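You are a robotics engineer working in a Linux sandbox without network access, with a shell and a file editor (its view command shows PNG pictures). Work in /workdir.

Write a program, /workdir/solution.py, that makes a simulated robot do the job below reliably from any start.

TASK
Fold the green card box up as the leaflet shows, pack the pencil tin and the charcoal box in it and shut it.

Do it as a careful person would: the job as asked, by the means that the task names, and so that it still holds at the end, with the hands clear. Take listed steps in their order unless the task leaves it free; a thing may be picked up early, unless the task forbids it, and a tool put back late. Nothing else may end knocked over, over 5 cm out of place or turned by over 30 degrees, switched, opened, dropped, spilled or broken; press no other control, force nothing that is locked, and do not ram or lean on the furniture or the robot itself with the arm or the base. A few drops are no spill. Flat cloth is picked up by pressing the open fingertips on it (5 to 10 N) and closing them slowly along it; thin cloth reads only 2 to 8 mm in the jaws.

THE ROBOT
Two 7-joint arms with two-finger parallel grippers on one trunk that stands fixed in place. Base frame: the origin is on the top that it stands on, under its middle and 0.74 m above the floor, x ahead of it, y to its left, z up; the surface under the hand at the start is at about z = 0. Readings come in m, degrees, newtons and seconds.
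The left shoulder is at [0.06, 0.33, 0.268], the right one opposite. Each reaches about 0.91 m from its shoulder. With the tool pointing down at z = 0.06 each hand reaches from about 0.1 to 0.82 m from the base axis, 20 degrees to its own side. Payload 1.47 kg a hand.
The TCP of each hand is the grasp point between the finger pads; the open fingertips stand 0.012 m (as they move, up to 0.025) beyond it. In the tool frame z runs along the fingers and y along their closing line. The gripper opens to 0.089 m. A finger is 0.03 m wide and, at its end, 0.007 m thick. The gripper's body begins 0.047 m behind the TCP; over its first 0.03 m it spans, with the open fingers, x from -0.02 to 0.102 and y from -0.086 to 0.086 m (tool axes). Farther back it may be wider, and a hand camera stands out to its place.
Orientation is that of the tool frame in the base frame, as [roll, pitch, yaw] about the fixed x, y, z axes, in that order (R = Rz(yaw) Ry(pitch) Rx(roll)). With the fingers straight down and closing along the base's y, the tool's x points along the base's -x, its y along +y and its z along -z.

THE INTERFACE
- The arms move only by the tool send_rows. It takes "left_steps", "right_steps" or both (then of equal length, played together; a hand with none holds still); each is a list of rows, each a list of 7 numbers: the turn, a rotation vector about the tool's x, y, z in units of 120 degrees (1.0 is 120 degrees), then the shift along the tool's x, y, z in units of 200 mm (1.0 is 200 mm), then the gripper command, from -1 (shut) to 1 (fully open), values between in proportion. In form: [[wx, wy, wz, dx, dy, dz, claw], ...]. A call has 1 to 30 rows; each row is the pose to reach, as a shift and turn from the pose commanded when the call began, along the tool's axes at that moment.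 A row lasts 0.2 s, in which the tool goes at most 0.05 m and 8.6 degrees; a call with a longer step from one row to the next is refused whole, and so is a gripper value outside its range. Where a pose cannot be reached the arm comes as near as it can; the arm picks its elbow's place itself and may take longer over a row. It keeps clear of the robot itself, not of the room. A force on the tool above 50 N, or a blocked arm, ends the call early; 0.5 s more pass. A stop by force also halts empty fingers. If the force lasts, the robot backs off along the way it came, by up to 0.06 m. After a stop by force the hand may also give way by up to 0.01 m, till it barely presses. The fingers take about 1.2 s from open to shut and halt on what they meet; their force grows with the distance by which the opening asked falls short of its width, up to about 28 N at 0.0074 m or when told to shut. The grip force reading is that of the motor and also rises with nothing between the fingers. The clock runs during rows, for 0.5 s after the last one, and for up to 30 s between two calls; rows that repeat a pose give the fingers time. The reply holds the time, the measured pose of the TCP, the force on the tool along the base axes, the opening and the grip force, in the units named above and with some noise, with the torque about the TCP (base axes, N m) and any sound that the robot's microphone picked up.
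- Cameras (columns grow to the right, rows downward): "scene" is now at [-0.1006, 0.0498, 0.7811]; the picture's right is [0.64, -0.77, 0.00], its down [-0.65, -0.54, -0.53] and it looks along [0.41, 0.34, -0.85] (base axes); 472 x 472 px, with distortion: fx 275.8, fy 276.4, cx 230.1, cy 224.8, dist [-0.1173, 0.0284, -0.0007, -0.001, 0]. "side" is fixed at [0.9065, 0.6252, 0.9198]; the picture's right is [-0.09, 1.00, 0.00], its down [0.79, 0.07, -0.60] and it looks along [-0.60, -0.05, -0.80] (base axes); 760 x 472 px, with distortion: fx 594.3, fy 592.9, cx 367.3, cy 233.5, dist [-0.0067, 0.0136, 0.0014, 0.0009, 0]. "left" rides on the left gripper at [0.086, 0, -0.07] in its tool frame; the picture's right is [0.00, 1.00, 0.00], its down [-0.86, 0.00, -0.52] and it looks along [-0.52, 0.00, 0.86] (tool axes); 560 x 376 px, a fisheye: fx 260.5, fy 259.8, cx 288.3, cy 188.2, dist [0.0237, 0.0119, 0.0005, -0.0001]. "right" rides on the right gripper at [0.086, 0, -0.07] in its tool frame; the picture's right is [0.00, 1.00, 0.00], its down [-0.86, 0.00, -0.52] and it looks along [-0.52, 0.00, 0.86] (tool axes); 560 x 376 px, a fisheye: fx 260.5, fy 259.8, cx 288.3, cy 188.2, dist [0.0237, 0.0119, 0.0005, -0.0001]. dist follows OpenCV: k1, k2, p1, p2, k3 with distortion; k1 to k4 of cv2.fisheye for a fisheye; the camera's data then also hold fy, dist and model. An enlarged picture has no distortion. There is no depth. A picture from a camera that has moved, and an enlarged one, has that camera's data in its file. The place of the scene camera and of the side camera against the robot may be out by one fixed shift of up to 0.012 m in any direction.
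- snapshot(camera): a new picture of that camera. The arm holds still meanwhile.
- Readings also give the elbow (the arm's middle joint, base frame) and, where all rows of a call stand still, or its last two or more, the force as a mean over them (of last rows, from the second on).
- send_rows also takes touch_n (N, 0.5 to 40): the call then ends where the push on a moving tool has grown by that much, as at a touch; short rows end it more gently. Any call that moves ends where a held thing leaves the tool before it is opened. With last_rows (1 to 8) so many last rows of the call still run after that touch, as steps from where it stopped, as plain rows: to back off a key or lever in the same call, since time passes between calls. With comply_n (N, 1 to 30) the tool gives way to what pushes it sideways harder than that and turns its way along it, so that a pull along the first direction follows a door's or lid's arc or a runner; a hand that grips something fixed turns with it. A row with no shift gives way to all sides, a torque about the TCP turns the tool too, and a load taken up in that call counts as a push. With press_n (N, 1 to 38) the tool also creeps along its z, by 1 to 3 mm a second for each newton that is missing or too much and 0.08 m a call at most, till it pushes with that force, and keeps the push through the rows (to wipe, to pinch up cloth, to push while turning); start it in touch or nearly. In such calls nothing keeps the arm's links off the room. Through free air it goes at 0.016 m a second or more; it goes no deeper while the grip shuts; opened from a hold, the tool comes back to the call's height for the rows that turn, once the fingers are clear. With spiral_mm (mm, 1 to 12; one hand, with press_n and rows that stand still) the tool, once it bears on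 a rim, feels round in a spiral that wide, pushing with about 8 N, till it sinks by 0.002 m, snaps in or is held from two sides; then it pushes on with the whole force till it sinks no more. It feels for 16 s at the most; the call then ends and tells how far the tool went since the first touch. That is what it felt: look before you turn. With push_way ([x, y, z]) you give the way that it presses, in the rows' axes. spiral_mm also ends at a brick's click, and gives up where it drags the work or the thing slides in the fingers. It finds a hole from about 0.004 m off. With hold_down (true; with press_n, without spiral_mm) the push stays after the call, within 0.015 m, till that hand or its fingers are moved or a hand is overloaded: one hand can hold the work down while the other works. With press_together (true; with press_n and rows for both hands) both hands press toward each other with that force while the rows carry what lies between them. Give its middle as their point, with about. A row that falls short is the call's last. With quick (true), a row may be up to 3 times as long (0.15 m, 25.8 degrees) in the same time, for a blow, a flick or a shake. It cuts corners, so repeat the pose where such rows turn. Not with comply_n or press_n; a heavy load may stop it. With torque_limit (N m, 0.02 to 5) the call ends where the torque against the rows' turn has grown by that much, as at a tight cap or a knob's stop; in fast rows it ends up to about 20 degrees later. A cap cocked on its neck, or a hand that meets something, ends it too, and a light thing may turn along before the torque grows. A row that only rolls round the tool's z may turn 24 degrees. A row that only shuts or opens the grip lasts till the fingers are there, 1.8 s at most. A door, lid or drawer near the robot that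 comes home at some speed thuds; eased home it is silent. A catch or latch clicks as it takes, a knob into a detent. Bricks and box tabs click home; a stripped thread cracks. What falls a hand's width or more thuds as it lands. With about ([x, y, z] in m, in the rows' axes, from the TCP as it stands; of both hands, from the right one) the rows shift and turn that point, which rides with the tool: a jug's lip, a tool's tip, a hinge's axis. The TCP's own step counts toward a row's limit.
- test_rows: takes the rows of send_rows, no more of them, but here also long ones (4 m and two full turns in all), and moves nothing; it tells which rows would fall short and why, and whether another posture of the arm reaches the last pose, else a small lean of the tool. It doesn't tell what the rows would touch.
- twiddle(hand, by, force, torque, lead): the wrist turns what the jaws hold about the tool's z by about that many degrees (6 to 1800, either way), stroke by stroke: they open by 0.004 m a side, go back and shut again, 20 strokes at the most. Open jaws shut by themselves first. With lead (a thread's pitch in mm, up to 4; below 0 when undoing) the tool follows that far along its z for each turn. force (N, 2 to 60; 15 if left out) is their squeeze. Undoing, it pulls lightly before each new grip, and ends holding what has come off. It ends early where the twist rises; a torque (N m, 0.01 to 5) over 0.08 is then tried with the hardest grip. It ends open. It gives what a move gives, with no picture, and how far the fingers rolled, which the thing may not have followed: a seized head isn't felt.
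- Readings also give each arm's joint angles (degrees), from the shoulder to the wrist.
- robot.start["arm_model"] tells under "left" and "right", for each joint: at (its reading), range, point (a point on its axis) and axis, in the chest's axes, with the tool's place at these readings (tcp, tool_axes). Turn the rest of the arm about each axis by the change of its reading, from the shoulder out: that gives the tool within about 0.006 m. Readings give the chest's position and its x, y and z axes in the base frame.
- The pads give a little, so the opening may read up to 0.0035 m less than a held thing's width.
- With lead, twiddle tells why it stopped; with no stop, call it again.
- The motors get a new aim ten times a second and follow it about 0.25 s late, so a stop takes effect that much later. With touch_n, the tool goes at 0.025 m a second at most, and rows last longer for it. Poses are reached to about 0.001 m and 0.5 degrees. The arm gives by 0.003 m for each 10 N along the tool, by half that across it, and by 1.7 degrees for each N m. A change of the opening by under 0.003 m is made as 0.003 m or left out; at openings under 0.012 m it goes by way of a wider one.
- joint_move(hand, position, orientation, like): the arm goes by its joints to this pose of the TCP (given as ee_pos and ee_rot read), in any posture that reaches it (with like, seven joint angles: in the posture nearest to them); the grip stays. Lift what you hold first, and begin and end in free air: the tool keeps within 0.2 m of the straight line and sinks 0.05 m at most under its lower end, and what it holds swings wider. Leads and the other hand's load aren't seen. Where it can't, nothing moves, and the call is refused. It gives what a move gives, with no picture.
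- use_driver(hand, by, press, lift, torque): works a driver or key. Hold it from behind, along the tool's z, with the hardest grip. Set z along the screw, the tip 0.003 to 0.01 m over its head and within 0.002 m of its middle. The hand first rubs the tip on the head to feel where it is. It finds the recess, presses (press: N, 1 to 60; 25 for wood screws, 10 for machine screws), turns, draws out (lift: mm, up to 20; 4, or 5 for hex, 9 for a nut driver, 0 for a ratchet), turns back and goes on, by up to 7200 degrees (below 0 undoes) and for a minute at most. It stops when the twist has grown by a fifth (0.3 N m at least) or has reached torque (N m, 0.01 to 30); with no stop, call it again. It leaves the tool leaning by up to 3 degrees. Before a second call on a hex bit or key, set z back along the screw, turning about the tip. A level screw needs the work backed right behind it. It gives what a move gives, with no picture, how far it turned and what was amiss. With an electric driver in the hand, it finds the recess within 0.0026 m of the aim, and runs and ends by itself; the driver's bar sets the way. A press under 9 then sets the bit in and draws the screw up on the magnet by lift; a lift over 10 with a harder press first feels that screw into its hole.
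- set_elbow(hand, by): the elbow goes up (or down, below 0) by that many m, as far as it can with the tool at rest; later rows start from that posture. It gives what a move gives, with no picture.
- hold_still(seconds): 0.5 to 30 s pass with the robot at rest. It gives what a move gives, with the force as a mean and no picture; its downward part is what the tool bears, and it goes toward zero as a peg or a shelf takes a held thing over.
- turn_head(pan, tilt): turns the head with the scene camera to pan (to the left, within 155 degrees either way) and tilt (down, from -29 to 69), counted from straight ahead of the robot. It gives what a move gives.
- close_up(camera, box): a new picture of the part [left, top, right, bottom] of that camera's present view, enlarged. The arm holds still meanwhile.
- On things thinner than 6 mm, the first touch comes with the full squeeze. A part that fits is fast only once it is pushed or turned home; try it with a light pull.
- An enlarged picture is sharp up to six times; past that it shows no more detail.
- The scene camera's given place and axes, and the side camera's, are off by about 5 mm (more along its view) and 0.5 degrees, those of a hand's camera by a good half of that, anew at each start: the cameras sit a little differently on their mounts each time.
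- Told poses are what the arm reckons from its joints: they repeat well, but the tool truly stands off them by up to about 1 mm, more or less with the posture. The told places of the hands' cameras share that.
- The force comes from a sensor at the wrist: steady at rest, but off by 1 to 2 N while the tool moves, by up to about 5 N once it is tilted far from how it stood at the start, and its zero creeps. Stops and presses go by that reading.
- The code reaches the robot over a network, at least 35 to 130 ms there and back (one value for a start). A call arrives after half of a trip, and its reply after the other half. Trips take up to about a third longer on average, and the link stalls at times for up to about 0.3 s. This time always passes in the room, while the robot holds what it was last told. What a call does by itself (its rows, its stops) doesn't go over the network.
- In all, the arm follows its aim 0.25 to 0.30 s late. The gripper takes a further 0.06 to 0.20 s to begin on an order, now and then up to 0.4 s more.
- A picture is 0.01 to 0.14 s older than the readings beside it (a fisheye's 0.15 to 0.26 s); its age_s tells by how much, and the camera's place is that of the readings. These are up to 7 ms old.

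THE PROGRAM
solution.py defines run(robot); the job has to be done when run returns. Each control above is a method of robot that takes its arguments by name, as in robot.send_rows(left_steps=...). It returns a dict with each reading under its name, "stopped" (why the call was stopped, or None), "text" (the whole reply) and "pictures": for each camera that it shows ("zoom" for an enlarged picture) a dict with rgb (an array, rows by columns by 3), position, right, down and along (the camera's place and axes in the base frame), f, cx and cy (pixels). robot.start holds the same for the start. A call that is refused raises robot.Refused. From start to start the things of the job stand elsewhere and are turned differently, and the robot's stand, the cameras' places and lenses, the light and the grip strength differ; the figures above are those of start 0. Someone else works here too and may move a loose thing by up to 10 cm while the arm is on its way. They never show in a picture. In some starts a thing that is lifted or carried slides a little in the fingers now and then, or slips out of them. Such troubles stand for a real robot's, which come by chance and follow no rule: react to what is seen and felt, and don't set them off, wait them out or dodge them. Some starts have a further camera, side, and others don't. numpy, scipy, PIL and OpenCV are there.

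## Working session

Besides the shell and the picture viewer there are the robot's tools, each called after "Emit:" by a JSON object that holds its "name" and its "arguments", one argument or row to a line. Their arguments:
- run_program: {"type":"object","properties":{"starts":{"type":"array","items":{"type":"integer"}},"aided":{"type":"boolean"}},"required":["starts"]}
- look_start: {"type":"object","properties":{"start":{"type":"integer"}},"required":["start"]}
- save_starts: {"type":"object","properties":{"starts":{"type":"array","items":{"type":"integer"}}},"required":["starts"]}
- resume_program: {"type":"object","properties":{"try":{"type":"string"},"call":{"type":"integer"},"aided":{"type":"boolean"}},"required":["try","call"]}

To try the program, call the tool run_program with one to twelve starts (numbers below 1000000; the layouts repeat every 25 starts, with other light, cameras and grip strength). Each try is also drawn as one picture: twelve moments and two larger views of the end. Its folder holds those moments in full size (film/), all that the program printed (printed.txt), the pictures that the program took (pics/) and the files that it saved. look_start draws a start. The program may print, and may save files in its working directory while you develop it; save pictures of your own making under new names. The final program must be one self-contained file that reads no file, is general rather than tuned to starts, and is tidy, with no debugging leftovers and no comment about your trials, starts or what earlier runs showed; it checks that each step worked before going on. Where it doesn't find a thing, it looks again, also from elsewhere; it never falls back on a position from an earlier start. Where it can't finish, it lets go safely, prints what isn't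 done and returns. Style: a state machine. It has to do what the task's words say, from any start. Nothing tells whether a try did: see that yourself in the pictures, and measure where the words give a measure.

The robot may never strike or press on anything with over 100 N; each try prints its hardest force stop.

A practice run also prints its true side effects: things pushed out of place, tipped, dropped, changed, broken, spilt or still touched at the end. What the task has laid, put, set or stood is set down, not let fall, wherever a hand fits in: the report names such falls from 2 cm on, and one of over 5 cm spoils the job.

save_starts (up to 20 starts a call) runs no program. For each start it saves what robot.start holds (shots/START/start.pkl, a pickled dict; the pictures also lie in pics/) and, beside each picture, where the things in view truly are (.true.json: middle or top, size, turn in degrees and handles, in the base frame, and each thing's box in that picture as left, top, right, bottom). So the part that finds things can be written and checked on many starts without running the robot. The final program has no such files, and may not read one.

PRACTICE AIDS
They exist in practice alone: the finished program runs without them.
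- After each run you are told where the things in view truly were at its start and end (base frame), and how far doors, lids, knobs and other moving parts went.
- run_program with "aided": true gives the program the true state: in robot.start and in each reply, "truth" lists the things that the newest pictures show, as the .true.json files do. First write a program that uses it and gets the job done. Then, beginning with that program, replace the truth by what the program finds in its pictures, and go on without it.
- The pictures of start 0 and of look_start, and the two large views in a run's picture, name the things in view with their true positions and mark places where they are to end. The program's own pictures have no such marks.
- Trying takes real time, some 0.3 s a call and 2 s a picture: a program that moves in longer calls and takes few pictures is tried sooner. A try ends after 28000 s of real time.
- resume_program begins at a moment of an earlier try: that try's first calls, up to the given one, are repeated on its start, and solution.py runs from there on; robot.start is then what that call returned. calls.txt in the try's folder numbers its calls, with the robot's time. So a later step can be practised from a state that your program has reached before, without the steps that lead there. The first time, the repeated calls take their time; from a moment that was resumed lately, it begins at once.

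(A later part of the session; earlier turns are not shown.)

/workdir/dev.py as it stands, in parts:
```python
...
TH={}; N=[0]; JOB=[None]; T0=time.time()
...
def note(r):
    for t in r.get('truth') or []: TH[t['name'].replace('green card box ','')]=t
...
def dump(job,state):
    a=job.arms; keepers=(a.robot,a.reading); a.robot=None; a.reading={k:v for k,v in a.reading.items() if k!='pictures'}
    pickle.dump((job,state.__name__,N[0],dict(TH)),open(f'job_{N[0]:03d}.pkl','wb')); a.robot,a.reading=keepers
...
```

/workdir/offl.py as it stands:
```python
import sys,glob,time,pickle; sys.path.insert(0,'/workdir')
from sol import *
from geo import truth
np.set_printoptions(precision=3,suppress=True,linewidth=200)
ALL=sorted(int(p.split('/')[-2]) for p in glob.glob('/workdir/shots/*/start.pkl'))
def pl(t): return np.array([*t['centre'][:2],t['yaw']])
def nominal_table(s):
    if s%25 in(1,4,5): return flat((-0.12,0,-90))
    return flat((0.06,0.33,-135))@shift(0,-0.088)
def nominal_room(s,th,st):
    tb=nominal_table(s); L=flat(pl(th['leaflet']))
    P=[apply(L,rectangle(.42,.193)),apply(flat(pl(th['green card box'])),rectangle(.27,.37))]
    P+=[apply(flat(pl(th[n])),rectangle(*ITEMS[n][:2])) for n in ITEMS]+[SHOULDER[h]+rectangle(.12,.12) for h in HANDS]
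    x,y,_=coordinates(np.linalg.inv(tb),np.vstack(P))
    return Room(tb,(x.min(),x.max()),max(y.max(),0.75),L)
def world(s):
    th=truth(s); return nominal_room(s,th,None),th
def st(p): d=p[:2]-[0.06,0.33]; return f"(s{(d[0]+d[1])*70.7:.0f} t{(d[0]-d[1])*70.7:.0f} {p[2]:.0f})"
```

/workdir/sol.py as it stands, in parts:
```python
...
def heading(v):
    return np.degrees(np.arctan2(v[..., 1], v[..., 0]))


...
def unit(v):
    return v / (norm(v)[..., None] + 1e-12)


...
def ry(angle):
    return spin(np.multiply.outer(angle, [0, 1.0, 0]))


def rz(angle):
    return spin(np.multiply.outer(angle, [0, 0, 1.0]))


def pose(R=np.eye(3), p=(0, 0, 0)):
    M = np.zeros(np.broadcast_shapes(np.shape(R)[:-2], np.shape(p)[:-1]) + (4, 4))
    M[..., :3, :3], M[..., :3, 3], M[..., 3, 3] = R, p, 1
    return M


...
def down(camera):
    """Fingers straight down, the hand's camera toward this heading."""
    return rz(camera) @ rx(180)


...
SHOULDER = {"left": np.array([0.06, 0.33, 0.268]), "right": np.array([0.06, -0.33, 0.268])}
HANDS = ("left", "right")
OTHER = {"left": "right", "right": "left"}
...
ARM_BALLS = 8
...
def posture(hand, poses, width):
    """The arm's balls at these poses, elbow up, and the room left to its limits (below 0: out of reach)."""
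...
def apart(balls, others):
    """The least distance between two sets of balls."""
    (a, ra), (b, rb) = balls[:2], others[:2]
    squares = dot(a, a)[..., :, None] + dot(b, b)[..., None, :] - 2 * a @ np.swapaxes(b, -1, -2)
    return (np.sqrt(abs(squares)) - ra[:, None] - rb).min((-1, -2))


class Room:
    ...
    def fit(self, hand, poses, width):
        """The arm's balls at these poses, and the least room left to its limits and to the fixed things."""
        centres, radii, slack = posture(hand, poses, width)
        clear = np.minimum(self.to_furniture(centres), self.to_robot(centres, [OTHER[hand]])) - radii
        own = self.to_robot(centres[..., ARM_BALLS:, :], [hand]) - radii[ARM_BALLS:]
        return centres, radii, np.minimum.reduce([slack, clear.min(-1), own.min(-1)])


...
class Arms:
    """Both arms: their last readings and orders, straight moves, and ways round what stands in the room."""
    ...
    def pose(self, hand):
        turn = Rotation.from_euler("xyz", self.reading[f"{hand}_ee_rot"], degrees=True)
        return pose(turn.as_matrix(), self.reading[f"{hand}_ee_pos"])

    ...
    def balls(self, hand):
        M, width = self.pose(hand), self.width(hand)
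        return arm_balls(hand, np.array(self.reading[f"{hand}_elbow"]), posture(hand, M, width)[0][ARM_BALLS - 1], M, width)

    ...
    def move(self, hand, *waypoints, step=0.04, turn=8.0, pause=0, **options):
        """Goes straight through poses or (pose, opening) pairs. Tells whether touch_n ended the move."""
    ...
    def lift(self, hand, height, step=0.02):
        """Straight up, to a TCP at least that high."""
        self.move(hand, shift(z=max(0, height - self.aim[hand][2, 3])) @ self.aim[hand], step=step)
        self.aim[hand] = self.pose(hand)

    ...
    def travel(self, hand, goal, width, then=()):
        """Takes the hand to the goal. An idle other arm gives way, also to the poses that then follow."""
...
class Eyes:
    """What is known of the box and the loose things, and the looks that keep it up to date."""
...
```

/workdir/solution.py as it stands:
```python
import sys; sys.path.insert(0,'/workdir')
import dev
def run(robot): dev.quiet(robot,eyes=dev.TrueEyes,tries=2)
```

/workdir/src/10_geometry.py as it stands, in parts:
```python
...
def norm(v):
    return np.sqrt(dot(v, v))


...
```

Emit:
{"name": "run_program", "arguments": {
  "starts": [6,10,0,13],
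  "aided": true
}}

```text
start 6: the program ran to its end; ended at 30 s after 20 calls; force stops 0; side effects: none; picture: runs/062_start6/film.png
truly, at the start (base frame, m): green card box middle [0.297, 0.447, 0.002], turned 127.0 degrees; pencil tin middle [0.553, 0.568, 0.009], turned -126.0 degrees; green card box inside top [0.295, 0.446, 0.003], turned 127.0 degrees; charcoal box middle [0.081, 0.094, 0.009], turned -56.0 degrees; green card box leaflet middle [0.448, 0.115, 0.133], turned -143.0 degrees; green card box right side middle [0.23, 0.535, 0.002], turned to 0.0 degrees (shut 90.0, open 0.0); green card box right back ear middle [0.145, 0.471, 0.002], turned to 0.0 degrees (shut 90.0, open 0.0); green card box right front ear middle [0.315, 0.6, 0.002], turned to -0.0 degrees (shut 90.0, open 0.0); green card box left back ear middle [0.279, 0.294, 0.002], turned to 0.0 degrees (shut 90.0, open 0.0); green card box left side middle [0.364, 0.358, 0.002], turned to 0.0 degrees (shut 90.0, open 0.0); green card box right lid wing middle [0.068, 0.4, 0.002], turned to 0.0 degrees (shut 90.0, open 0.0); green card box left lid wing middle [0.19, 0.239, 0.002], turned to 0.0 degrees (shut 90.0, open 0.0); green card box left front ear middle [0.449, 0.423, 0.002], turned to -0.0 degrees (shut 90.0, open 0.0); green card box back wall middle [0.212, 0.383, 0.002], turned to -0.0 degrees (shut 90.0, open 0.0)
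truly, at the end (base frame, m): green card box middle [0.297, 0.447, 0.002], turned 127.0 degrees; pencil tin middle [0.553, 0.568, 0.009], turned -126.0 degrees; green card box inside top [0.295, 0.446, 0.003], turned 127.0 degrees; charcoal box middle [0.081, 0.094, 0.009], turned -56.0 degrees; green card box right side middle [0.23, 0.535, 0.002], turned to 0.0 degrees (shut 90.0, open 0.0); green card box front wall middle [0.381, 0.511, 0.002], turned to -0.0 degrees (shut 90.0, open 0.0); green card box right front ear middle [0.315, 0.6, 0.002], turned to -0.0 degrees (shut 90.0, open 0.0); green card box wall top middle [0.404, 0.528, 0.002], turned to -0.0 degrees (shut 90.0, open 0.0); green card box back wall middle [0.212, 0.383, 0.002], turned to -0.0 degrees (shut 90.0, open 0.0); green card box right back ear middle [0.145, 0.471, 0.002], turned to 0.0 degrees (shut 90.0, open 0.0); green card box inner wall middle [0.426, 0.544, 0.002], turned to 0.0 degrees (shut 90.0, open 0.0); green card box left side middle [0.364, 0.358, 0.002], turned to 0.0 degrees (shut 90.0, open 0.0); green card box left back ear middle [0.279, 0.294, 0.002], turned to 0.0 degrees (shut 90.0, open 0.0); green card box left front ear middle [0.449, 0.423, 0.002], turned to -0.0 degrees (shut 90.0, open 0.0); green card box lid middle [0.131, 0.322, 0.002], turned to 0.0 degrees (shut 90.0, open 0.0); green card box left lid wing middle [0.19, 0.239, 0.002], turned to 0.0 degrees (shut 90.0, open 0.0)
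truly, parts that move: green card box right side turns from 90 (shut) to 0 (open) degrees: 0 at the start, 0 to 0 on the way, 0 at the end; green card box right back ear turns from 90 (shut) to 0 (open) degrees: 0 at the start, 0 to 0 on the way, 0 at the end; green card box right front ear turns from 90 (shut) to 0 (open) degrees: -0 at the start, -0 to -0 on the way, -0 at the end; green card box left back ear turns from 90 (shut) to 0 (open) degrees: 0 at the start, 0 to 0 on the way, 0 at the end; green card box left side turns from 90 (shut) to 0 (open) degrees: 0 at the start, 0 to 0 on the way, 0 at the end; green card box right lid wing turns from 90 (shut) to 0 (open) degrees: 0 at the start, 0 to 0 on the way, 0 at the end; green card box left lid wing turns from 90 (shut) to 0 (open) degrees: 0 at the start, 0 to 0 on the way, 0 at the end; green card box left front ear turns from 90 (shut) to 0 (open) degrees: -0 at the start, -0 to -0 on the way, -0 at the end
# TROUBLE at 13 in crease: the right hand doesn't get to where it was sent
# TROUBLE at 18 in crease: the right hand doesn't get to where it was sent
# END missing ['right side', 'left side', 'right back ear', 'left back ear', 'right front ear', 'left front ear', 'front wall', 'right wing', 'left wing', 'flap', 'back wall', 'pencil tin', 'charcoal box', 'lid'] t=30 calls=20 wall=29

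start 10: the program ran to its end; ended at 101 s after 45 calls; force stops 0; side effects: none; picture: runs/062_start10/film.png
truly, at the start (base frame, m): green card box middle [0.368, 0.472, 0.002], turned 168.0 degrees; pencil tin middle [0.614, 0.692, 0.009], turned -17.0 degrees; green card box inside top [0.368, 0.47, 0.003], turned 168.0 degrees; charcoal box middle [0.121, 0.204, 0.009], turned -1.0 degrees; green card box lid flap middle [0.303, 0.175, 0.002], turned to 0.0 degrees (shut 90.0, open 0.0); green card box left lid wing middle [0.422, 0.244, 0.002], turned to 0.0 degrees (shut 90.0, open 0.0); green card box front wall middle [0.391, 0.575, 0.002], turned to -0.0 degrees (shut 90.0, open 0.0); green card box wall top middle [0.397, 0.603, 0.002], turned to -0.0 degrees (shut 90.0, open 0.0); green card box right front ear middle [0.282, 0.6, 0.002], turned to -0.0 degrees (shut 90.0, open 0.0); green card box right side middle [0.259, 0.495, 0.002], turned to 0.0 degrees (shut 90.0, open 0.0); green card box inner wall middle [0.402, 0.629, 0.002], turned to 0.0 degrees (shut 90.0, open 0.0); green card box left front ear middle [0.499, 0.553, 0.002], turned to -0.0 degrees (shut 90.0, open 0.0); green card box left side middle [0.477, 0.448, 0.002], turned to 0.0 degrees (shut 90.0, open 0.0); green card box lid middle [0.324, 0.269, 0.002], turned to 0.0 degrees (shut 90.0, open 0.0); green card box back wall middle [0.345, 0.368, 0.002], turned to -0.0 degrees (shut 90.0, open 0.0); green card box leaflet middle [0.694, 0.276, 0.133], turned -121.0 degrees
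truly, at the end (base frame, m): green card box middle [0.373, 0.467, 0.002], turned 166.0 degrees; pencil tin middle [0.614, 0.692, 0.009], turned -17.0 degrees; green card box inside top [0.372, 0.465, 0.003], turned 166.0 degrees; charcoal box middle [0.121, 0.204, 0.009], turned -1.0 degrees; green card box right side middle [0.283, 0.489, 0.025], turned to 75.8 degrees (shut 90.0, open 0.0); green card box right back ear middle [0.256, 0.387, 0.025], turned to -4.9 degrees (shut 90.0, open 0.0); green card box back wall middle [0.347, 0.364, 0.002], turned to 0.0 degrees (shut 90.0, open 0.0); green card box right front ear middle [0.306, 0.594, 0.025], turned to -4.9 degrees (shut 90.0, open 0.0); green card box left back ear middle [0.455, 0.338, 0.002], turned to 0.5 degrees (shut 90.0, open 0.0); green card box left side middle [0.481, 0.441, 0.002], turned to 0.1 degrees (shut 90.0, open 0.0); green card box lid middle [0.324, 0.266, 0.002], turned to -0.0 degrees (shut 90.0, open 0.0); green card box front wall middle [0.398, 0.57, 0.002], turned to 0.1 degrees (shut 90.0, open 0.0); green card box left lid wing middle [0.421, 0.239, 0.002], turned to 0.0 degrees (shut 90.0, open 0.0); green card box right lid wing middle [0.225, 0.286, 0.002], turned to 0.0 degrees (shut 90.0, open 0.0); green card box wall top middle [0.404, 0.597, 0.002], turned to -0.0 degrees (shut 90.0, open 0.0); green card box left front ear middle [0.506, 0.545, 0.002], turned to 0.3 degrees (shut 90.0, open 0.0)
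truly, parts that move: green card box lid flap turns from 90 (shut) to 0 (open) degrees: 0 at the start, 0 to 0 on the way, 0 at the end; green card box left lid wing turns from 90 (shut) to 0 (open) degrees: 0 at the start, 0 to 0 on the way, 0 at the end; green card box front wall turns from 90 (shut) to 0 (open) degrees: -0 at the start, -0 to 0.5 on the way, 0.1 at the end; green card box wall top turns from 90 (shut) to 0 (open) degrees: -0 at the start, -0 to -0 on the way, -0 at the end; green card box right front ear turns from 90 (shut) to 0 (open) degrees: -0 at the start, -17 to 0.1 on the way, -4.9 at the end; green card box right side turns from 90 (shut) to 0 (open) degrees: 0 at the start, 0 to 142.2 on the way, 75.8 at the end; green card box inner wall turns from 90 (shut) to 0 (open) degrees: 0 at the start, 0 to 0 on the way, -0 at the end; green card box left front ear turns from 90 (shut) to 0 (open) degrees: -0 at the start, -0 to 0.3 on the way, 0.3 at the end
# TROUBLE at 28 in check: the right side stands at 84 degrees
# TROUBLE at 42 in crease: the fingers came down on the card
# END missing ['right side', 'left side', 'right back ear', 'left back ear', 'right front ear', 'left front ear', 'front wall', 'right wing', 'left wing', 'flap', 'back wall', 'pencil tin', 'charcoal box', 'lid'] t=101 calls=45 wall=103

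start 0: the program ran to its end; ended at 70 s after 35 calls; force stops 0; side effects: none; picture: runs/062_start0/film.png
truly, at the start (base frame, m): green card box middle [0.382, 0.464, 0.002], turned 139.0 degrees; pencil tin middle [0.565, 0.709, 0.009], turned -103.0 degrees; green card box inside top [0.381, 0.463, 0.003], turned 139.0 degrees; charcoal box middle [0.085, 0.18, 0.009], turned 90.0 degrees; green card box leaflet middle [0.55, 0.288, 0.133], turned -133.0 degrees; green card box right side middle [0.299, 0.537, 0.002], turned to 0.0 degrees (shut 90.0, open 0.0); green card box front wall middle [0.453, 0.544, 0.002], turned to -0.0 degrees (shut 90.0, open 0.0); green card box back wall middle [0.312, 0.384, 0.002], turned to -0.0 degrees (shut 90.0, open 0.0); green card box right front ear middle [0.37, 0.618, 0.002], turned to -0.0 degrees (shut 90.0, open 0.0); green card box wall top middle [0.471, 0.565, 0.002], turned to -0.0 degrees (shut 90.0, open 0.0); green card box right back ear middle [0.229, 0.458, 0.002], turned to 0.0 degrees (shut 90.0, open 0.0); green card box left side middle [0.466, 0.391, 0.002], turned to 0.0 degrees (shut 90.0, open 0.0); green card box inner wall middle [0.489, 0.585, 0.002], turned to 0.0 degrees (shut 90.0, open 0.0); green card box left front ear middle [0.537, 0.471, 0.002], turned to -0.0 degrees (shut 90.0, open 0.0); green card box left back ear middle [0.396, 0.311, 0.002], turned to 0.0 degrees (shut 90.0, open 0.0); green card box left lid wing middle [0.319, 0.239, 0.002], turned to 0.0 degrees (shut 90.0, open 0.0)
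truly, at the end (base frame, m): green card box middle [0.383, 0.517, 0.002], turned 140.0 degrees; pencil tin middle [0.565, 0.709, 0.009], turned -103.0 degrees; green card box inside top [0.381, 0.516, 0.003], turned 140.0 degrees; charcoal box middle [0.085, 0.18, 0.009], turned 90.0 degrees; green card box back wall middle [0.314, 0.436, 0.002], turned to 0.0 degrees (shut 90.0, open 0.0); green card box left back ear middle [0.399, 0.365, 0.002], turned to 0.1 degrees (shut 90.0, open 0.0); green card box leaflet middle [0.55, 0.288, 0.133], turned -133.0 degrees; green card box left side middle [0.468, 0.446, 0.002], turned to 0.1 degrees (shut 90.0, open 0.0); green card box right back ear middle [0.23, 0.508, 0.002], turned to 0.1 degrees (shut 90.0, open 0.0); green card box right side middle [0.297, 0.589, 0.002], turned to 0.2 degrees (shut 90.0, open 0.0); green card box left lid wing middle [0.324, 0.291, 0.002], turned to 0.0 degrees (shut 90.0, open 0.0); green card box lid middle [0.249, 0.359, 0.002], turned to -0.0 degrees (shut 90.0, open 0.0); green card box front wall middle [0.451, 0.599, 0.002], turned to 0.0 degrees (shut 90.0, open 0.0); green card box right lid wing middle [0.17, 0.421, 0.002], turned to 0.0 degrees (shut 90.0, open 0.0); green card box left front ear middle [0.537, 0.528, 0.002], turned to -0.0 degrees (shut 90.0, open 0.0); green card box wall top middle [0.469, 0.62, 0.002], turned to 0.0 degrees (shut 90.0, open 0.0)
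truly, parts that move: green card box right side turns from 90 (shut) to 0 (open) degrees: 0 at the start, 0 to 0.2 on the way, 0.2 at the end; green card box front wall turns from 90 (shut) to 0 (open) degrees: -0 at the start, -0 to -0 on the way, 0 at the end; green card box back wall turns from 90 (shut) to 0 (open) degrees: -0 at the start, -0 to -0 on the way, 0 at the end; green card box right front ear turns from 90 (shut) to 0 (open) degrees: -0 at the start, -0 to -0 on the way, -0 at the end; green card box wall top turns from 90 (shut) to 0 (open) degrees: -0 at the start, -0 to -0 on the way, 0 at the end; green card box right back ear turns from 90 (shut) to 0 (open) degrees: 0 at the start, 0 to 0.1 on the way, 0.1 at the end; green card box left side turns from 90 (shut) to 0 (open) degrees: 0 at the start, 0 to 0.1 on the way, 0.1 at the end; green card box inner wall turns from 90 (shut) to 0 (open) degrees: 0 at the start, 0 to 0 on the way, 0 at the end
# TROUBLE at 25 in crease: the right arm was stopped: stopped in row 10 (right hand): the arm was blocked; the commanded pose is now the measured one
# TROUBLE at 33 in crease: the right arm was stopped: stopped in row 10 (right hand): the arm was blocked; the commanded pose is now the measured one
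# END missing ['right side', 'left side', 'right back ear', 'left back ear', 'right front ear', 'left front ear', 'front wall', 'right wing', 'left wing', 'flap', 'back wall', 'pencil tin', 'charcoal box', 'lid'] t=70 calls=35 wall=64

start 13: the program ran to its end; ended at 49 s after 26 calls; force stops 0; side effects: none; picture: runs/062_start13/film.png
truly, at the start (base frame, m): green card box middle [0.289, 0.44, 0.002], turned 147.0 degrees; pencil tin middle [0.483, 0.658, 0.009], turned -178.0 degrees; green card box inside top [0.288, 0.439, 0.003], turned 147.0 degrees; charcoal box middle [0.049, 0.122, 0.009], turned -61.0 degrees; green card box leaflet middle [0.382, 0.127, 0.133], turned -140.0 degrees; green card box left lid wing middle [0.261, 0.209, 0.002], turned to 0.0 degrees (shut 90.0, open 0.0); green card box right front ear middle [0.254, 0.591, 0.002], turned to -0.0 degrees (shut 90.0, open 0.0); green card box left back ear middle [0.326, 0.292, 0.002], turned to 0.0 degrees (shut 90.0, open 0.0); green card box right side middle [0.196, 0.5, 0.002], turned to 0.0 degrees (shut 90.0, open 0.0)
truly, at the end (base frame, m): green card box middle [0.278, 0.462, 0.002], turned 148.0 degrees; pencil tin middle [0.483, 0.658, 0.009], turned -178.0 degrees; green card box inside top [0.277, 0.46, 0.003], turned 148.0 degrees; charcoal box middle [0.049, 0.122, 0.009], turned -61.0 degrees; green card box left lid wing middle [0.253, 0.23, 0.002], turned to 0.0 degrees (shut 90.0, open 0.0); green card box lid middle [0.169, 0.286, 0.002], turned to 0.0 degrees (shut 90.0, open 0.0); green card box back wall middle [0.222, 0.372, 0.002], turned to -0.0 degrees (shut 90.0, open 0.0); green card box left back ear middle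 [0.317, 0.314, 0.002], turned to 0.1 degrees (shut 90.0, open 0.0); green card box lid flap middle [0.118, 0.204, 0.002], turned to 0.0 degrees (shut 90.0, open 0.0); green card box right side middle [0.183, 0.52, 0.002], turned to 0.0 degrees (shut 90.0, open 0.0); green card box right lid wing middle [0.082, 0.336, 0.002], turned to 0.0 degrees (shut 90.0, open 0.0); green card box front wall middle [0.334, 0.552, 0.002], turned to 0.0 degrees (shut 90.0, open 0.0); green card box leaflet middle [0.382, 0.127, 0.133], turned -140.0 degrees; green card box right front ear middle [0.24, 0.612, 0.002], turned to 0.0 degrees (shut 90.0, open 0.0); green card box wall top middle [0.349, 0.576, 0.002], turned to -0.0 degrees (shut 90.0, open 0.0); green card box right back ear middle [0.128, 0.43, 0.002], turned to 0.1 degrees (shut 90.0, open 0.0)
truly, parts that move: green card box left lid wing turns from 90 (shut) to 0 (open) degrees: 0 at the start, 0 to 0 on the way, 0 at the end; green card box right front ear turns from 90 (shut) to 0 (open) degrees: -0 at the start, -0 to -0 on the way, 0 at the end; green card box left back ear turns from 90 (shut) to 0 (open) degrees: 0 at the start, 0 to 0.1 on the way, 0.1 at the end; green card box right side turns from 90 (shut) to 0 (open) degrees: 0 at the start, 0 to 0 on the way, 0 at the end; green card box left side turns from 90 (shut) to 0 (open) degrees: 0 at the start, 0 to 0.1 on the way, 0.1 at the end; green card box back wall turns from 90 (shut) to 0 (open) degrees: -0 at the start, -0 to -0 on the way, -0 at the end; green card box lid turns from 90 (shut) to 0 (open) degrees: 0 at the start, 0 to 0 on the way, 0 at the end; green card box left front ear turns from 90 (shut) to 0 (open) degrees: -0 at the start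, -0 to -0 on the way, 0 at the end
# TROUBLE at 7 in survey: the right hand doesn't get to where it was sent
# TROUBLE at 24 in crease: the right hand doesn't get to where it was sent
# END missing ['right side', 'left side', 'right back ear', 'left back ear', 'right front ear', 'left front ear', 'front wall', 'right wing', 'left wing', 'flap', 'back wall', 'pencil tin', 'charcoal box', 'lid'] t=49 calls=26 wall=47
```

```bash
cd /workdir/runs && cut -c1-190 062_start6/log.txt | sed -n 8,22p; echo; cut -c1-190 062_start13/log.txt | sed -n '1,9p;20,28p'; echo; cut -c1-190 062_start0/log.txt | sed -n '20,30p'
```

```text
  8 t=15 send travel<view:734 l tip=[ 54.7 -13.4 127.5] F=[-0.3 -0.   0.1] w=88.9 
  9 t=15 snap view<survey:855 
# 9 t=15 crease  [right side] v0 by left room=22 at (297,447,127.1)
  10 t=17 send give_way<travel:719 l tip=[ 86.5  -7.7 187.9] F=[-0.4  0.2  0.2] w=88.9 
  11 t=20 send travel<hold:734 r tip=[-305.4   77.7  276.6] F=[-0.4 -0.5  0.4] w=0.0  STOP row 10 (right hand): the held thing left the tool; the commanded pose is now th
  12 t=22 send travel<hold:734 r tip=[-82.6  55.8 203.6] F=[-1.2 -0.9  0.8] w=0.0 
  13 t=24 send travel<hold:734 r tip=[-35.8  62.  190.4] F=[-1.1 -1.4  0.4] w=0.0  !!right hand out of reach, appro row 2 (row 2: the arm would me
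# TROUBLE at 13 in crease: the right hand doesn't get to where it was sent
  14 t=24 send let_go<recover:1370 l tip=[ 86.3  -7.6 187.6] F=[-0.2  0.2  0.1] w=88.9 
  15 t=25 send let_go<recover:1370 r tip=[-36.2  61.9 190.3] F=[-1.2 -1.3  0.7] w=0.0 
  16 t=27 send travel<view:734 l tip=[ 42.  -13.7 143.6] F=[-0.2 -0.1  0.1] w=88.9 el=60 
  17 t=27 snap view<recover:855 
# 17 t=27 crease  [right side] v0 by left room=22 at (297,447,127.1)
  18 t=28 send travel<hold:734 r tip=[-36.3  61.8 190.3] F=[-1.6 -1.2  0.6] w=0.0  !!right hand out of reach, appro row 1 (row 1: the arm would me
# TROUBLE at 18 in crease: the right hand doesn't get to where it was sent

  1 t=0 snap survey:1241 
  2 t=5 send travel<view:734 r tip=[-230.9  138.1  265.6] F=[0.5 0.2 0.7] w=88.7 
  3 t=8 send travel<view:734 r tip=[-71.9  67.3  94.2] F=[ 1.  -0.2  0.2] w=88.7 
  4 t=8 snap view<survey:855 
  5 t=13 send travel<view:734 r tip=[-44.4  92.8 291.3] F=[ 1.5 -0.3 -0.2] w=88.7 el=172 
  6 t=13 snap view<survey:855 
  7 t=14 send travel<view:734 r tip=[-44.5  92.7 291. ] F=[ 1.4 -0.4 -0.3] w=88.7 el=172  !!right hand out of reach, appro row 1 (row 1: the arm would me
# TROUBLE at 7 in survey: the right hand doesn't get to where it was sent
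  8 t=15 send let_go<recover:1370 l tip=[ 343.3 -123.4  297.8] F=[-0.2 -0.  -0.1] w=88.7 
  18 t=38 send drag<shift_box:1164 l tip=[ 25.8 -18.3   2.5] F=[-3.   1.6  8.3] w=61.2 
  19 t=39 send drag<shift_box:1165 l tip=[ 26.7 -16.8  37.4] F=[-0.5 -0.2 -0.2] w=59.8  STOP row 3 (left hand): the held thing left the tool; the commanded pose is now the 
  20 t=40 send drag<shift_box:1165 l tip=[ 26.1 -18.4  58.4] F=[-0.3 -0.2 -0.2] w=59.8 
  21 t=43 send travel<view:734 r tip=[-58.8 176.  138.7] F=[ 1.3 -0.2 -0.1] w=88.7 el=145 
  22 t=43 snap view<drag:855 
# 22 t=43 crease  [left side] v0 by left room=22 at (278,462,148.3)
  23 t=45 send give_way<travel:719 l tip=[ 54.3 -36.2 179.2] F=[-0.5 -0.2 -0.2] w=59.8 
  24 t=47 send travel<hold:734 r tip=[-51.2 163.8 127. ] F=[ 1.2 -0.4 -0.1] w=0.0 el=152  !!right hand out of reach, appro row 7 (row 7: the arm would me
# TROUBLE at 24 in crease: the right hand doesn't get to where it was sent

  18 t=39 send travel<hold:734 r tip=[-163.   252.4  237. ] F=[ 0.4 -0.2  0. ] w=0.0 
  19 t=42 send travel<hold:734 r tip=[-35.3  85.8 129.2] F=[-0.3 -0.1 -0.6] w=0.0 
  20 t=43 send travel<hold:734 r tip=[  2.8  47.7 103.5] F=[ 0.1 -0.2  0. ] w=0.0 
  21 t=45 send travel<hold:734 r tip=[ 4.4 48.7 98.7] F=[-0.2 -0.2 -0.7] w=0.0 
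  22 t=46 send travel<hold:734 r tip=[  3.6  49.  101.7] F=[-0.4 -0.3 -0.4] w=0.0 
  23 t=49 send hold<crease:888 r tip=[ 3.2 48.5 22.5] F=[-0.2 -0.2 -0.5] w=0.0 
  24 t=50 send hold<crease:890 r tip=[ 3.3 48.6 15.2] F=[ 0.1 -0.2 -0.7] w=0.0 
  25 t=54 send hold<crease:894 r tip=[ 3.1 49.2 15.3] F=[-0.7  0.3  0.5] w=0.0  STOP row 10 (right hand): the arm was blocked; the commanded pose is now the measure
# TROUBLE at 25 in crease: the right arm was stopped: stopped in row 10 (right hand): the arm was blocked; the commanded pose is now the measured one
  26 t=54 send let_go<recover:1370 l tip=[-47.7 -16.2 217.1] F=[-0.1  0.1 -0.3] w=59.8 O=[-1  0  1] 
  27 t=56 send release<let_go:908 r tip=[  5.1  43.8 111. ] F=[-0.4 -0.  -0.5] w=0.0 
```

```bash
cd /workdir/runs && cut -c1-170 062_start10/log.txt | sed -n '8,50p'; cat ../kin.py | head -60
```

```text
  8 t=16 send travel<view:734 r tip=[ 64.2 163.2 139.6] F=[ 0.3  0.2 -0.1] w=88.7 
  9 t=16 snap view<survey:855 
# 9 t=16 crease  [right side] v0 by left room=24 at (368,472,167.7)
  10 t=21 send travel<hold:734 r tip=[  0.3  47.8 101.2] F=[0.2 0.4 0. ] w=0.0 
  11 t=25 send hold<crease:888 r tip=[ 0.  48.1 23.1] F=[ 0.1  0.4 -0.2] w=0.0 
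  12 t=26 send hold<crease:890 r tip=[-0.  47.6 15.5] F=[ 0.1  0.5 -0.3] w=0.0 
  13 t=29 send hold<crease:894 r tip=[ 0.3 48.7 14. ] F=[ 2.8  0.9 27.2] w=0.0 el=41 
  14 t=31 send travel<view:734 l tip=[ 59.9 -32.4 178.5] F=[-0.3 -0.1  0.3] w=88.7 O=[ 3  1 27] 
  15 t=31 snap view<crease:855 
  16 t=34 send travel<land:734 l tip=[118.2  20.7  86.9] F=[-0.1 -0.   0.3] w=60.0 el=50 O=[ 3  1 27] 
  17 t=38 send land<fold:918 l tip=[117.7  20.3   9.5] F=[-0.2  0.3  0.3] w=60.0 O=[ 3  1 27] 
  18 t=40 send land<fold:921 l tip=[118.2  20.7   3. ] F=[0.1 0.1 0.7] w=60.0 O=[ 3  1 27] 
  19 t=43 send fold<crease:954 l tip=[96.5 20.1 28. ] F=[ 9.7 -1.4  1. ] w=61.6 O=[-1  2 27] RS=31
  20 t=44 send fold<crease:957 l tip=[113.9  19.6   3.1] F=[0.3 0.3 0.2] w=60.0 O=[-1  2 26] RS=10
  21 t=48 send fold<crease:954 l tip=[86.2 20.  34. ] F=[ 3.2 -0.7 -1.9] w=60.4 O=[-2  3 28] RS=52
  22 t=50 send fold<crease:962 l tip=[60.  20.5 36.7] F=[ 4.1 -0.6  1.8] w=60.8 O=[-2  3 28] RS=85
  23 t=52 send fold<crease:964 l tip=[ 30.  -32.6  25.4] F=[4.6 3.5 7.6] w=61.2 O=[-3 -1 27] RBE=-4 RFE=-4 RS=137
  24 t=54 send fold<crease:967 l tip=[ 28.3 -32.6  23.4] F=[ 4.7  7.  11.3] w=61.6 O=[-3 -1 27] RBE=-13 RFE=-13 RS=141
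  25 t=62 hold fold<crease:968 l tip=[ 27.8 -32.9  23. ] F=[ 4.1  5.7 10.2] w=61.2 O=[-3 -1 27] RBE=-17 RFE=-17
  26 t=64 send fold<crease:969 l tip=[ 82.  -34.6  86.9] F=[ 0.1 -0.1  0.2] w=60.0 O=[-3 -2 26] RBE=-5 RFE=-5 RS=84
  27 t=67 send travel<view:734 l tip=[-34.6 -83.  111.8] F=[0.1 0.2 0. ] w=60.0 O=[-3 -1 27] 
  28 t=67 snap view<check:855 
# TROUBLE at 28 in check: the right side stands at 84 degrees
  29 t=68 send let_go<recover:1370 l tip=[-30.4 -83.8 111.9] F=[0.3 0.1 0.1] w=60.0 O=[-3 -1 27] 
  30 t=69 send release<let_go:908 r tip=[ 7.3 48.4 77.7] F=[ 0.3  0.4 -0.5] w=0.0 
  31 t=71 send release<let_go:909 r tip=[  0.5  42.5 111. ] F=[ 0.4  0.3 -0.4] w=0.0 
  32 t=75 send travel<view:734 r tip=[-33.7 102.5 151.8] F=[ 0.1  0.2 -0.2] w=0.0 
  33 t=75 snap view<recover:855 
# 33 t=75 crease  [right side] v0 by left room=24 at (373,469,166.3)
  34 t=78 send travel<hold:734 r tip=[ -0.4  48.3 100.7] F=[ 0.   0.3 -0.2] w=0.0 
  35 t=82 send hold<crease:888 r tip=[ 0.3 47.7 23.2] F=[ 0.3  0.6 -0.4] w=0.0 
  36 t=83 send hold<crease:890 r tip=[ 0.3 48.1 14.6] F=[ 0.1  0.7 -0.2] w=0.0 
  37 t=86 send hold<crease:894 r tip=[-0.7 48.8 14.1] F=[ 2.7  0.2 26.6] w=0.0 
  38 t=88 send travel<view:734 l tip=[ 51.2 -30.6 184. ] F=[0.1 0.  0.2] w=60.0 O=[ 3  0 27] 
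  39 t=88 snap view<crease:855 
  40 t=91 send travel<land:734 l tip=[117.5  19.4  87.3] F=[0.1 0.3 0.3] w=60.0 el=73 O=[ 3  0 27] 
  41 t=95 send land<fold:918 l tip=[117.2  19.6   9.3] F=[-0.8 -0.5  0.5] w=60.0 el=43 O=[ 3  0 27] RS=79
  42 t=96 send land<fold:921 l tip=[117.5  20.1   7.7] F=[0.  0.3 0.3] w=60.0 el=42 O=[ 3  0 27] RS=76
# TROUBLE at 42 in crease: the fingers came down on the card
  43 t=98 send let_go<finish:1370 l tip=[118.1  19.6  99.9] F=[-0.3 -0.1  0.3] w=60.0 el=72 O=[ 3  0 27] 
  44 t=99 send release<let_go:908 r tip=[-0.7 48.4 77.7] F=[-0.1  0.7 -0.4] w=0.0 
  45 t=101 send release<let_go:909 r tip=[ -1.3  43.  111.1] F=[ 0.   0.8 -0.6] w=0.0 
# END missing ['right side', 'left side', 'right back ear', 'left back ear', 'right front ear', 'left front ear', 'front wall', 'right wing', 'left wing', 'flap', 'back w
from lib import *
class Arm:
    def __init__(s,start,h):
        m=start['arm_model'][h]; c=np.array(start['chest position']); A=np.array(start['chest axes']).T
        s.q0=np.array(m['at']); s.lim=np.array(m['range'])
        s.pt=np.array(m['point'])@A.T+c; s.ax=np.array(m['axis'])@A.T; s.ax/=np.linalg.norm(s.ax,axis=1)[:,None]
        u,_,v=np.linalg.svd(A@np.array(m['tool_axes']).T); s.M=T(u@v,A@m['tcp']+c)
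        s.K=np.array([[[0,-a[2],a[1]],[a[2],0,-a[0]],[-a[1],a[0],0]] for a in s.ax]); s.K2=s.K@s.K
    def fk(s,q):
        d=np.radians(q-s.q0); Rs=np.eye(3)+np.sin(d)[:,None,None]*s.K+(1-np.cos(d))[:,None,None]*s.K2
        R=np.eye(3); p=np.zeros(3); P=[];Ax=[]
        for i in range(7):
            P.append(R@s.pt[i]+p); Ax.append(R@s.ax[i]); R=R@Rs[i]; p=P[-1]-R@s.pt[i]
        return T(R,p)@s.M,np.array(P),np.array(Ax)
    def ik(s,G,q,n=60):
        q=np.array(q,float)
        for i in range(n):
            M,P,Ax=s.fk(q); e=np.r_[G[:3,3]-M[:3,3],0.3*Rot.from_matrix(G[:3,:3]@M[:3,:3].T).as_rotvec()]
            err=np.linalg.norm(e)
            if err<3e-4: break
            J=np.vstack([np.cross(Ax,M[:3,3]-P).T,0.3*Ax.T])
            dq=J.T@np.linalg.solve(J@J.T+4e-4*np.eye(6),e*min(1,0.08/err))
            q=np.clip(q+np.degrees(dq),s.lim[:,0]+2,s.lim[:,1]-2)
        return q,err
if __name__=='__main__':
    import pickle
    st=pickle.load(open('shots/10/start.pkl','rb')); a=Arm(st,'right')
    print(a.fk(a.q0)[0])
    for tilt in (0,15,30,40,45,50,55,60,70):
        q=a.q0.copy(); out=None
        for d in np.arange(0.5,0.95,0.005):
            R=Rz(68)@Ry(-tilt)@down(0); G=tip(R,[0.06+d*np.cos(np.radians(68)),-0.33+d*np.sin(np.radians(68)),0.003],0)
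            q,e=a.ik(G,q,200)
            if e>1e-3: break
            out=(d,np.round(q),np.round(a.fk(q)[1][[3,5],2],3))
        print(tilt,out)
```

```bash
cd /workdir/runs && ls 062_start6; sed -n '11,14p' 062_start6/calls.txt | cut -c1-400; cd ..; python3 - <<'E'
import pickle
st=pickle.load(open('shots/10/start.pkl','rb'))
m=st['arm_model']['right']
import numpy as np
np.set_printoptions(precision=4,suppress=True)
for k in m: print(k,np.array(m[k]))
print([k for k in st])
print(st['text'][-1500:])
E
```

```text
calls.txt
film
film.png
job_009.pkl
job_017.pkl
log.txt
pics
printed.txt
shot_001.pkl
shot_005.pkl
shot_007.pkl
shot_009.pkl
shot_017.pkl
solution.py
11 19.8 s send_rows
12 22.4 s send_rows
13 23.6 s send_rows
14 24.4 s send_rows
at [  33.9    12.34    8.8    96.33   -2.     71.45 -136.87]
range [[-175.  175.]
 [-116.  118.]
 [-175.  175.]
 [  -3.  181.]
 [-175.  175.]
 [ -95.  178.]
 [-175.  175.]]
point [[ 0.06   -0.33    0.    ]
 [ 0.06   -0.33    0.    ]
 [ 0.112  -0.2951  0.2863]
 [ 0.1496 -0.2601  0.2752]
 [ 0.4064 -0.0233  0.2398]
 [ 0.4064 -0.0233  0.2398]
 [ 0.4619  0.0287  0.1429]]
axis [[ 0.      0.      1.    ]
 [-0.5577  0.83    0.    ]
 [ 0.1774  0.1192  0.9769]
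 [-0.6752  0.7369  0.0327]
 [ 0.6921  0.6482 -0.3176]
 [-0.6836  0.7298 -0.0004]
 [ 0.0007  0.0001 -1.    ]]
slides [False False False False False False False]
tcp [ 0.462   0.0287 -0.0069]
tool_axes [[-1.     -0.0001 -0.0007]
 [-0.0001  1.      0.0001]
 [ 0.0007  0.0001 -1.    ]]
['stopped', 'text', 'time', 'left_ee_pos', 'left_ee_rot', 'left_ft_force', 'left_torque', 'left_gripper_width', 'left_grip_force', 'left_joint angles', 'left_elbow', 'right_ee_pos', 'right_ee_rot', 'right_ft_force', 'right_torque', 'right_gripper_width', 'right_grip_force', 'right_joint angles', 'right_elbow', 'chest position', 'chest axes', 'head pan, tilt', 'pictures', 'arm_model']
time: 0.0
left_ee_pos: [0.3516, 0.5357, 0.3428]
left_ee_rot: [180.0, 0.0, -180.0]
left_ft_force: [0.0, 0.0, 0.0]
left_torque: [0.0, 0.0, 0.0]
left_gripper_width: 0.0887
left_grip_force: 0.0
left_joint angles: [-45.7, -23.8, 8.2, 121.1, 3.3, 82.5, 141.5]
left_elbow: [0.016, 0.2741, 0.5568]
right_ee_pos: [0.462, 0.0287, 0.2613]
right_ee_rot: [180.0, 0.0, 180.0]
right_ft_force: [0.0, 0.0, 0.0]
right_torque: [0.0, 0.0, 0.0]
right_gripper_width: 0.0887
right_grip_force: 0.0
right_joint angles: [33.9, 12.3, 8.8, 96.3, -2.0, 71.5, -136.9]
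right_elbow: [0.1498, -0.2598, 0.5431]
chest position: [-0.0, -0.0001, 0.268]
chest axes: [[1.0, -0.0002, 0.0], [0.0002, 1.0, 0.0], [0.0, 0.0, 1.0]]
head pan, tilt: [53.8, 51.4]
```

View /workdir/runs/062_start6/film.png

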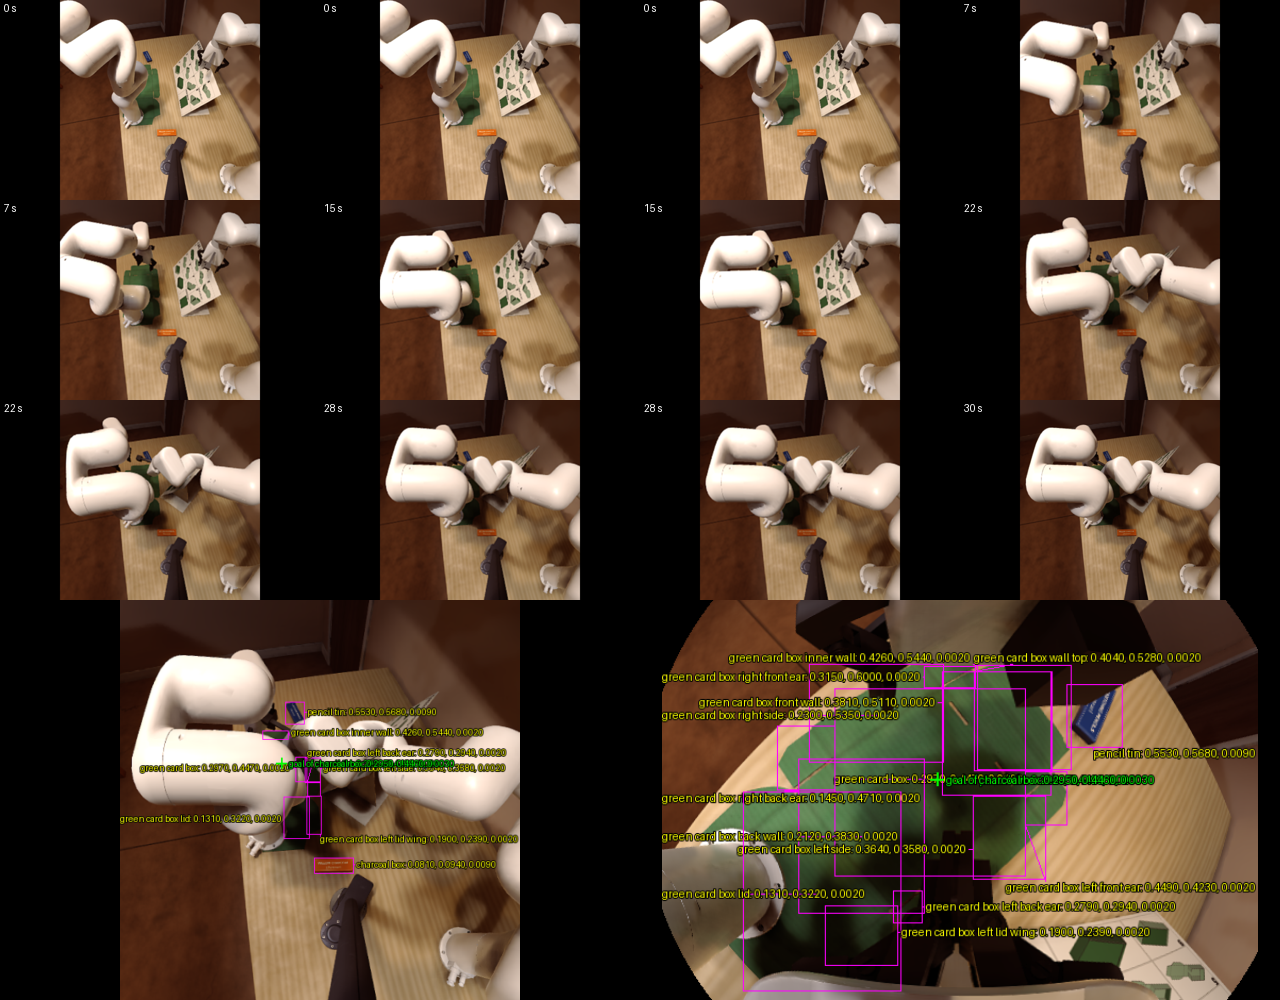

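```bash
cd /workdir && python3 - <<'E'
from offl import *
import dev
for f in ['062_start6/shot_017','062_start13/shot_006','062_start13/shot_022','062_start0/shot_029']:
    import glob
    fs=glob.glob('runs/'+f+'.pkl')
    if not fs: print(sorted(glob.glob('runs/'+f.split('/')[0]+'/shot*'))); continue
    s=pickle.load(open(fs[0],'rb')); r=s['reading']
    a=Arms.__new__(Arms); a.reading=r
    L,R=a.balls('left'),a.balls('right')
    d=norm(L[0][:,None]-R[0][None])-L[1][:,None]-R[1][None]; i,j=np.unravel_index(d.argmin(),d.shape)
    print(f,d.min().round(3),i,j,r['left_joint angles'],r['right_joint angles'])
    for k in r:
        if 'reach' in k or 'allow' in k: print('   ',k,r[k])
E
```

```text
062_start6/shot_017 0.024 7 10 [-54.1, -37.2, 18.8, 160.3, 13.4, 56.0, 54.4] [77.9, 29.7, -4.9, 97.2, -15.6, 14.1, -5.4]
    left joints allow a turn about the tool's z of [300.0, 0.0]
    right joints allow a turn about the tool's z of [50.0, -10.0]
    right hand out of reach, approached as far as the arm can row 2 (row 2: the arm would meet the other arm; short by 0.004 m and 1.0 degrees)
062_start13/shot_006 0.056 0 20 [-84.9, -15.3, -3.4, 119.2, -0.9, 76.1, 92.0] [17.6, 49.1, 80.7, 87.5, -65.1, 55.3, 38.9]
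    right joints allow a turn about the tool's z of [130.0, 0.0]
062_start13/shot_022 0.073 15 22 [-31.0, -26.9, -2.4, 169.8, -1.4, 37.2, -31.8] [18.9, 38.2, 60.0, 111.1, -64.6, 29.3, 154.4]
    right joints allow a turn about the tool's z of [110.0, -160.0]
    right hand out of reach, approached as far as the arm can row 1 (row 1: the arm would meet the other arm; short by 0.011 m and 5.0 degrees)
    left joints allow a turn about the tool's z of [190.0, -230.0]
062_start0/shot_029 0.019 12 13 [2.0, -11.3, -8.8, 145.0, -2.5, 46.2, -41.8] [69.1, 62.4, 1.3, 62.3, -8.1, 4.9, 7.3]
    left joints allow a turn about the tool's z of [140.0, -220.0]
    right joints allow a turn about the tool's z of [210.0, -210.0]
```

```bash
cd /workdir
cat > exp_coll.py <<'E'
import sys,time,pickle; sys.path.insert(0,'/workdir')
import dev; from dev import *
from offl import nominal_room
import io,contextlib
def run(robot):
    with contextlib.redirect_stdout(io.StringIO()): n=go(robot)
    print('samples',n)
def go(robot):
    note(robot.start); arms=Arms(robot); eyes=Eyes(arms); LOG=[]; t0=time.time()
    rnd=np.random.default_rng(int(abs(robot.start['left_ee_pos'][0])*1e4))
    for h in HANDS:
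        pass
    room=arms.room=nominal_room(0,TH,None)
    old=arms.call
    def call(control,**k):
        before={kk:v for kk,v in arms.reading.items() if kk.endswith(('angles','pos','rot'))}
        arms.reading={kk:v for kk,v in arms.reading.items() if 'out of reach' not in kk}
        r=old(control,**k); LOG.append((control,k,before,{kk:v for kk,v in r.items() if kk not in('truth','pictures','text')},tag[0])); return r
    tag=['']; arms.call=call
    def sample(hand,n,centre=None):
        p=(centre if centre is not None else np.array([.33,.42,0]))*[1,1,0]+rnd.uniform(-1,1,(n,3))*[.2,.2,0]; p[:,2]=rnd.uniform(.05,.16,n)
        az=heading(p-SHOULDER[hand]); lean=(rnd.random(n)<(.7 if hand=='right' else .2))*rnd.uniform(20,50,n)
        R=rz(az+rnd.normal(0,12,n))@ry(-lean)@down(np.where(lean>0,rnd.choice([0,0,0,90,-90],n),rnd.uniform(-140,140,n)))
        return pose(R,p)
    def fresh(h):
        if norm(posture(h,arms.pose(h),0)[0][2]-arms.reading[h+'_elbow'])>.035: tag[0]='elbow'; arms.call('set_elbow',hand=h,by=0.2); arms.aim[h]=arms.pose(h)
    n=0
    while time.time()-t0<1100:
        try:
            a=HANDS[int(rnd.random()<.5)]; b=OTHER[a]
            P=sample(a,200); P=P[room.fit(a,P,0)[2]>.02]
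            tag[0]='travel'; arms.travel(a,P[0],0); fresh(a); fresh(b)
            for rep in range(3):
                A=arms.balls(a); Q=sample(b,1500,P[0][:3,3]); c,r,f=room.fit(b,Q,0); L=ARM_BALLS+1
                hh=apart((c[:,L:],r[L:]),(A[0][L:],A[1][L:])); al=apart((c,r),A)
                ok=np.nonzero((f>.02)&(hh>.01)&(al<0)&(al>-.02))[0]
                done=False
                for i in ok[:20]:
                    d=unit((Q[i][:3,3]-P[0][:3,3])*[1,1,0])*.5+unit((SHOULDER[b]-Q[i][:3,3])*[1,1,0])*.6+rnd.normal(0,.3,3)*[1,1,0]
                    S=pose(p=unit(d)*.11)@Q[i]; c,r,f=room.fit(b,S,0)
                    if f>.015 and apart((c,r),A)>.055: done=True; break
                if not done: break
                arms.busy=a; tag[0]='travel'
                try: arms.travel(b,S,0)
                finally: arms.busy=None
                fresh(b); tag[0]='probe'; arms.move(b,Q[i],step=.006,pause=1); n+=1
                arms.aim[b]=arms.pose(b); tag[0]='back'; arms.move(b,S,step=.03)
        except (Failed,IndexError) as f:
            LOG.append(('fail',str(f),None,None,'')); arms.busy=None
            for h in HANDS:
                try: arms.aim[h]=arms.pose(h); tag[0]='rest'; fresh(h); arms.lift(h,.2)
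                except Failed: pass
        pickle.dump((robot.start['arm_model'],LOG),open('coll.pkl','wb'))
    return n
E
cp exp_coll.py solution.py
```

```text
(no output)
```

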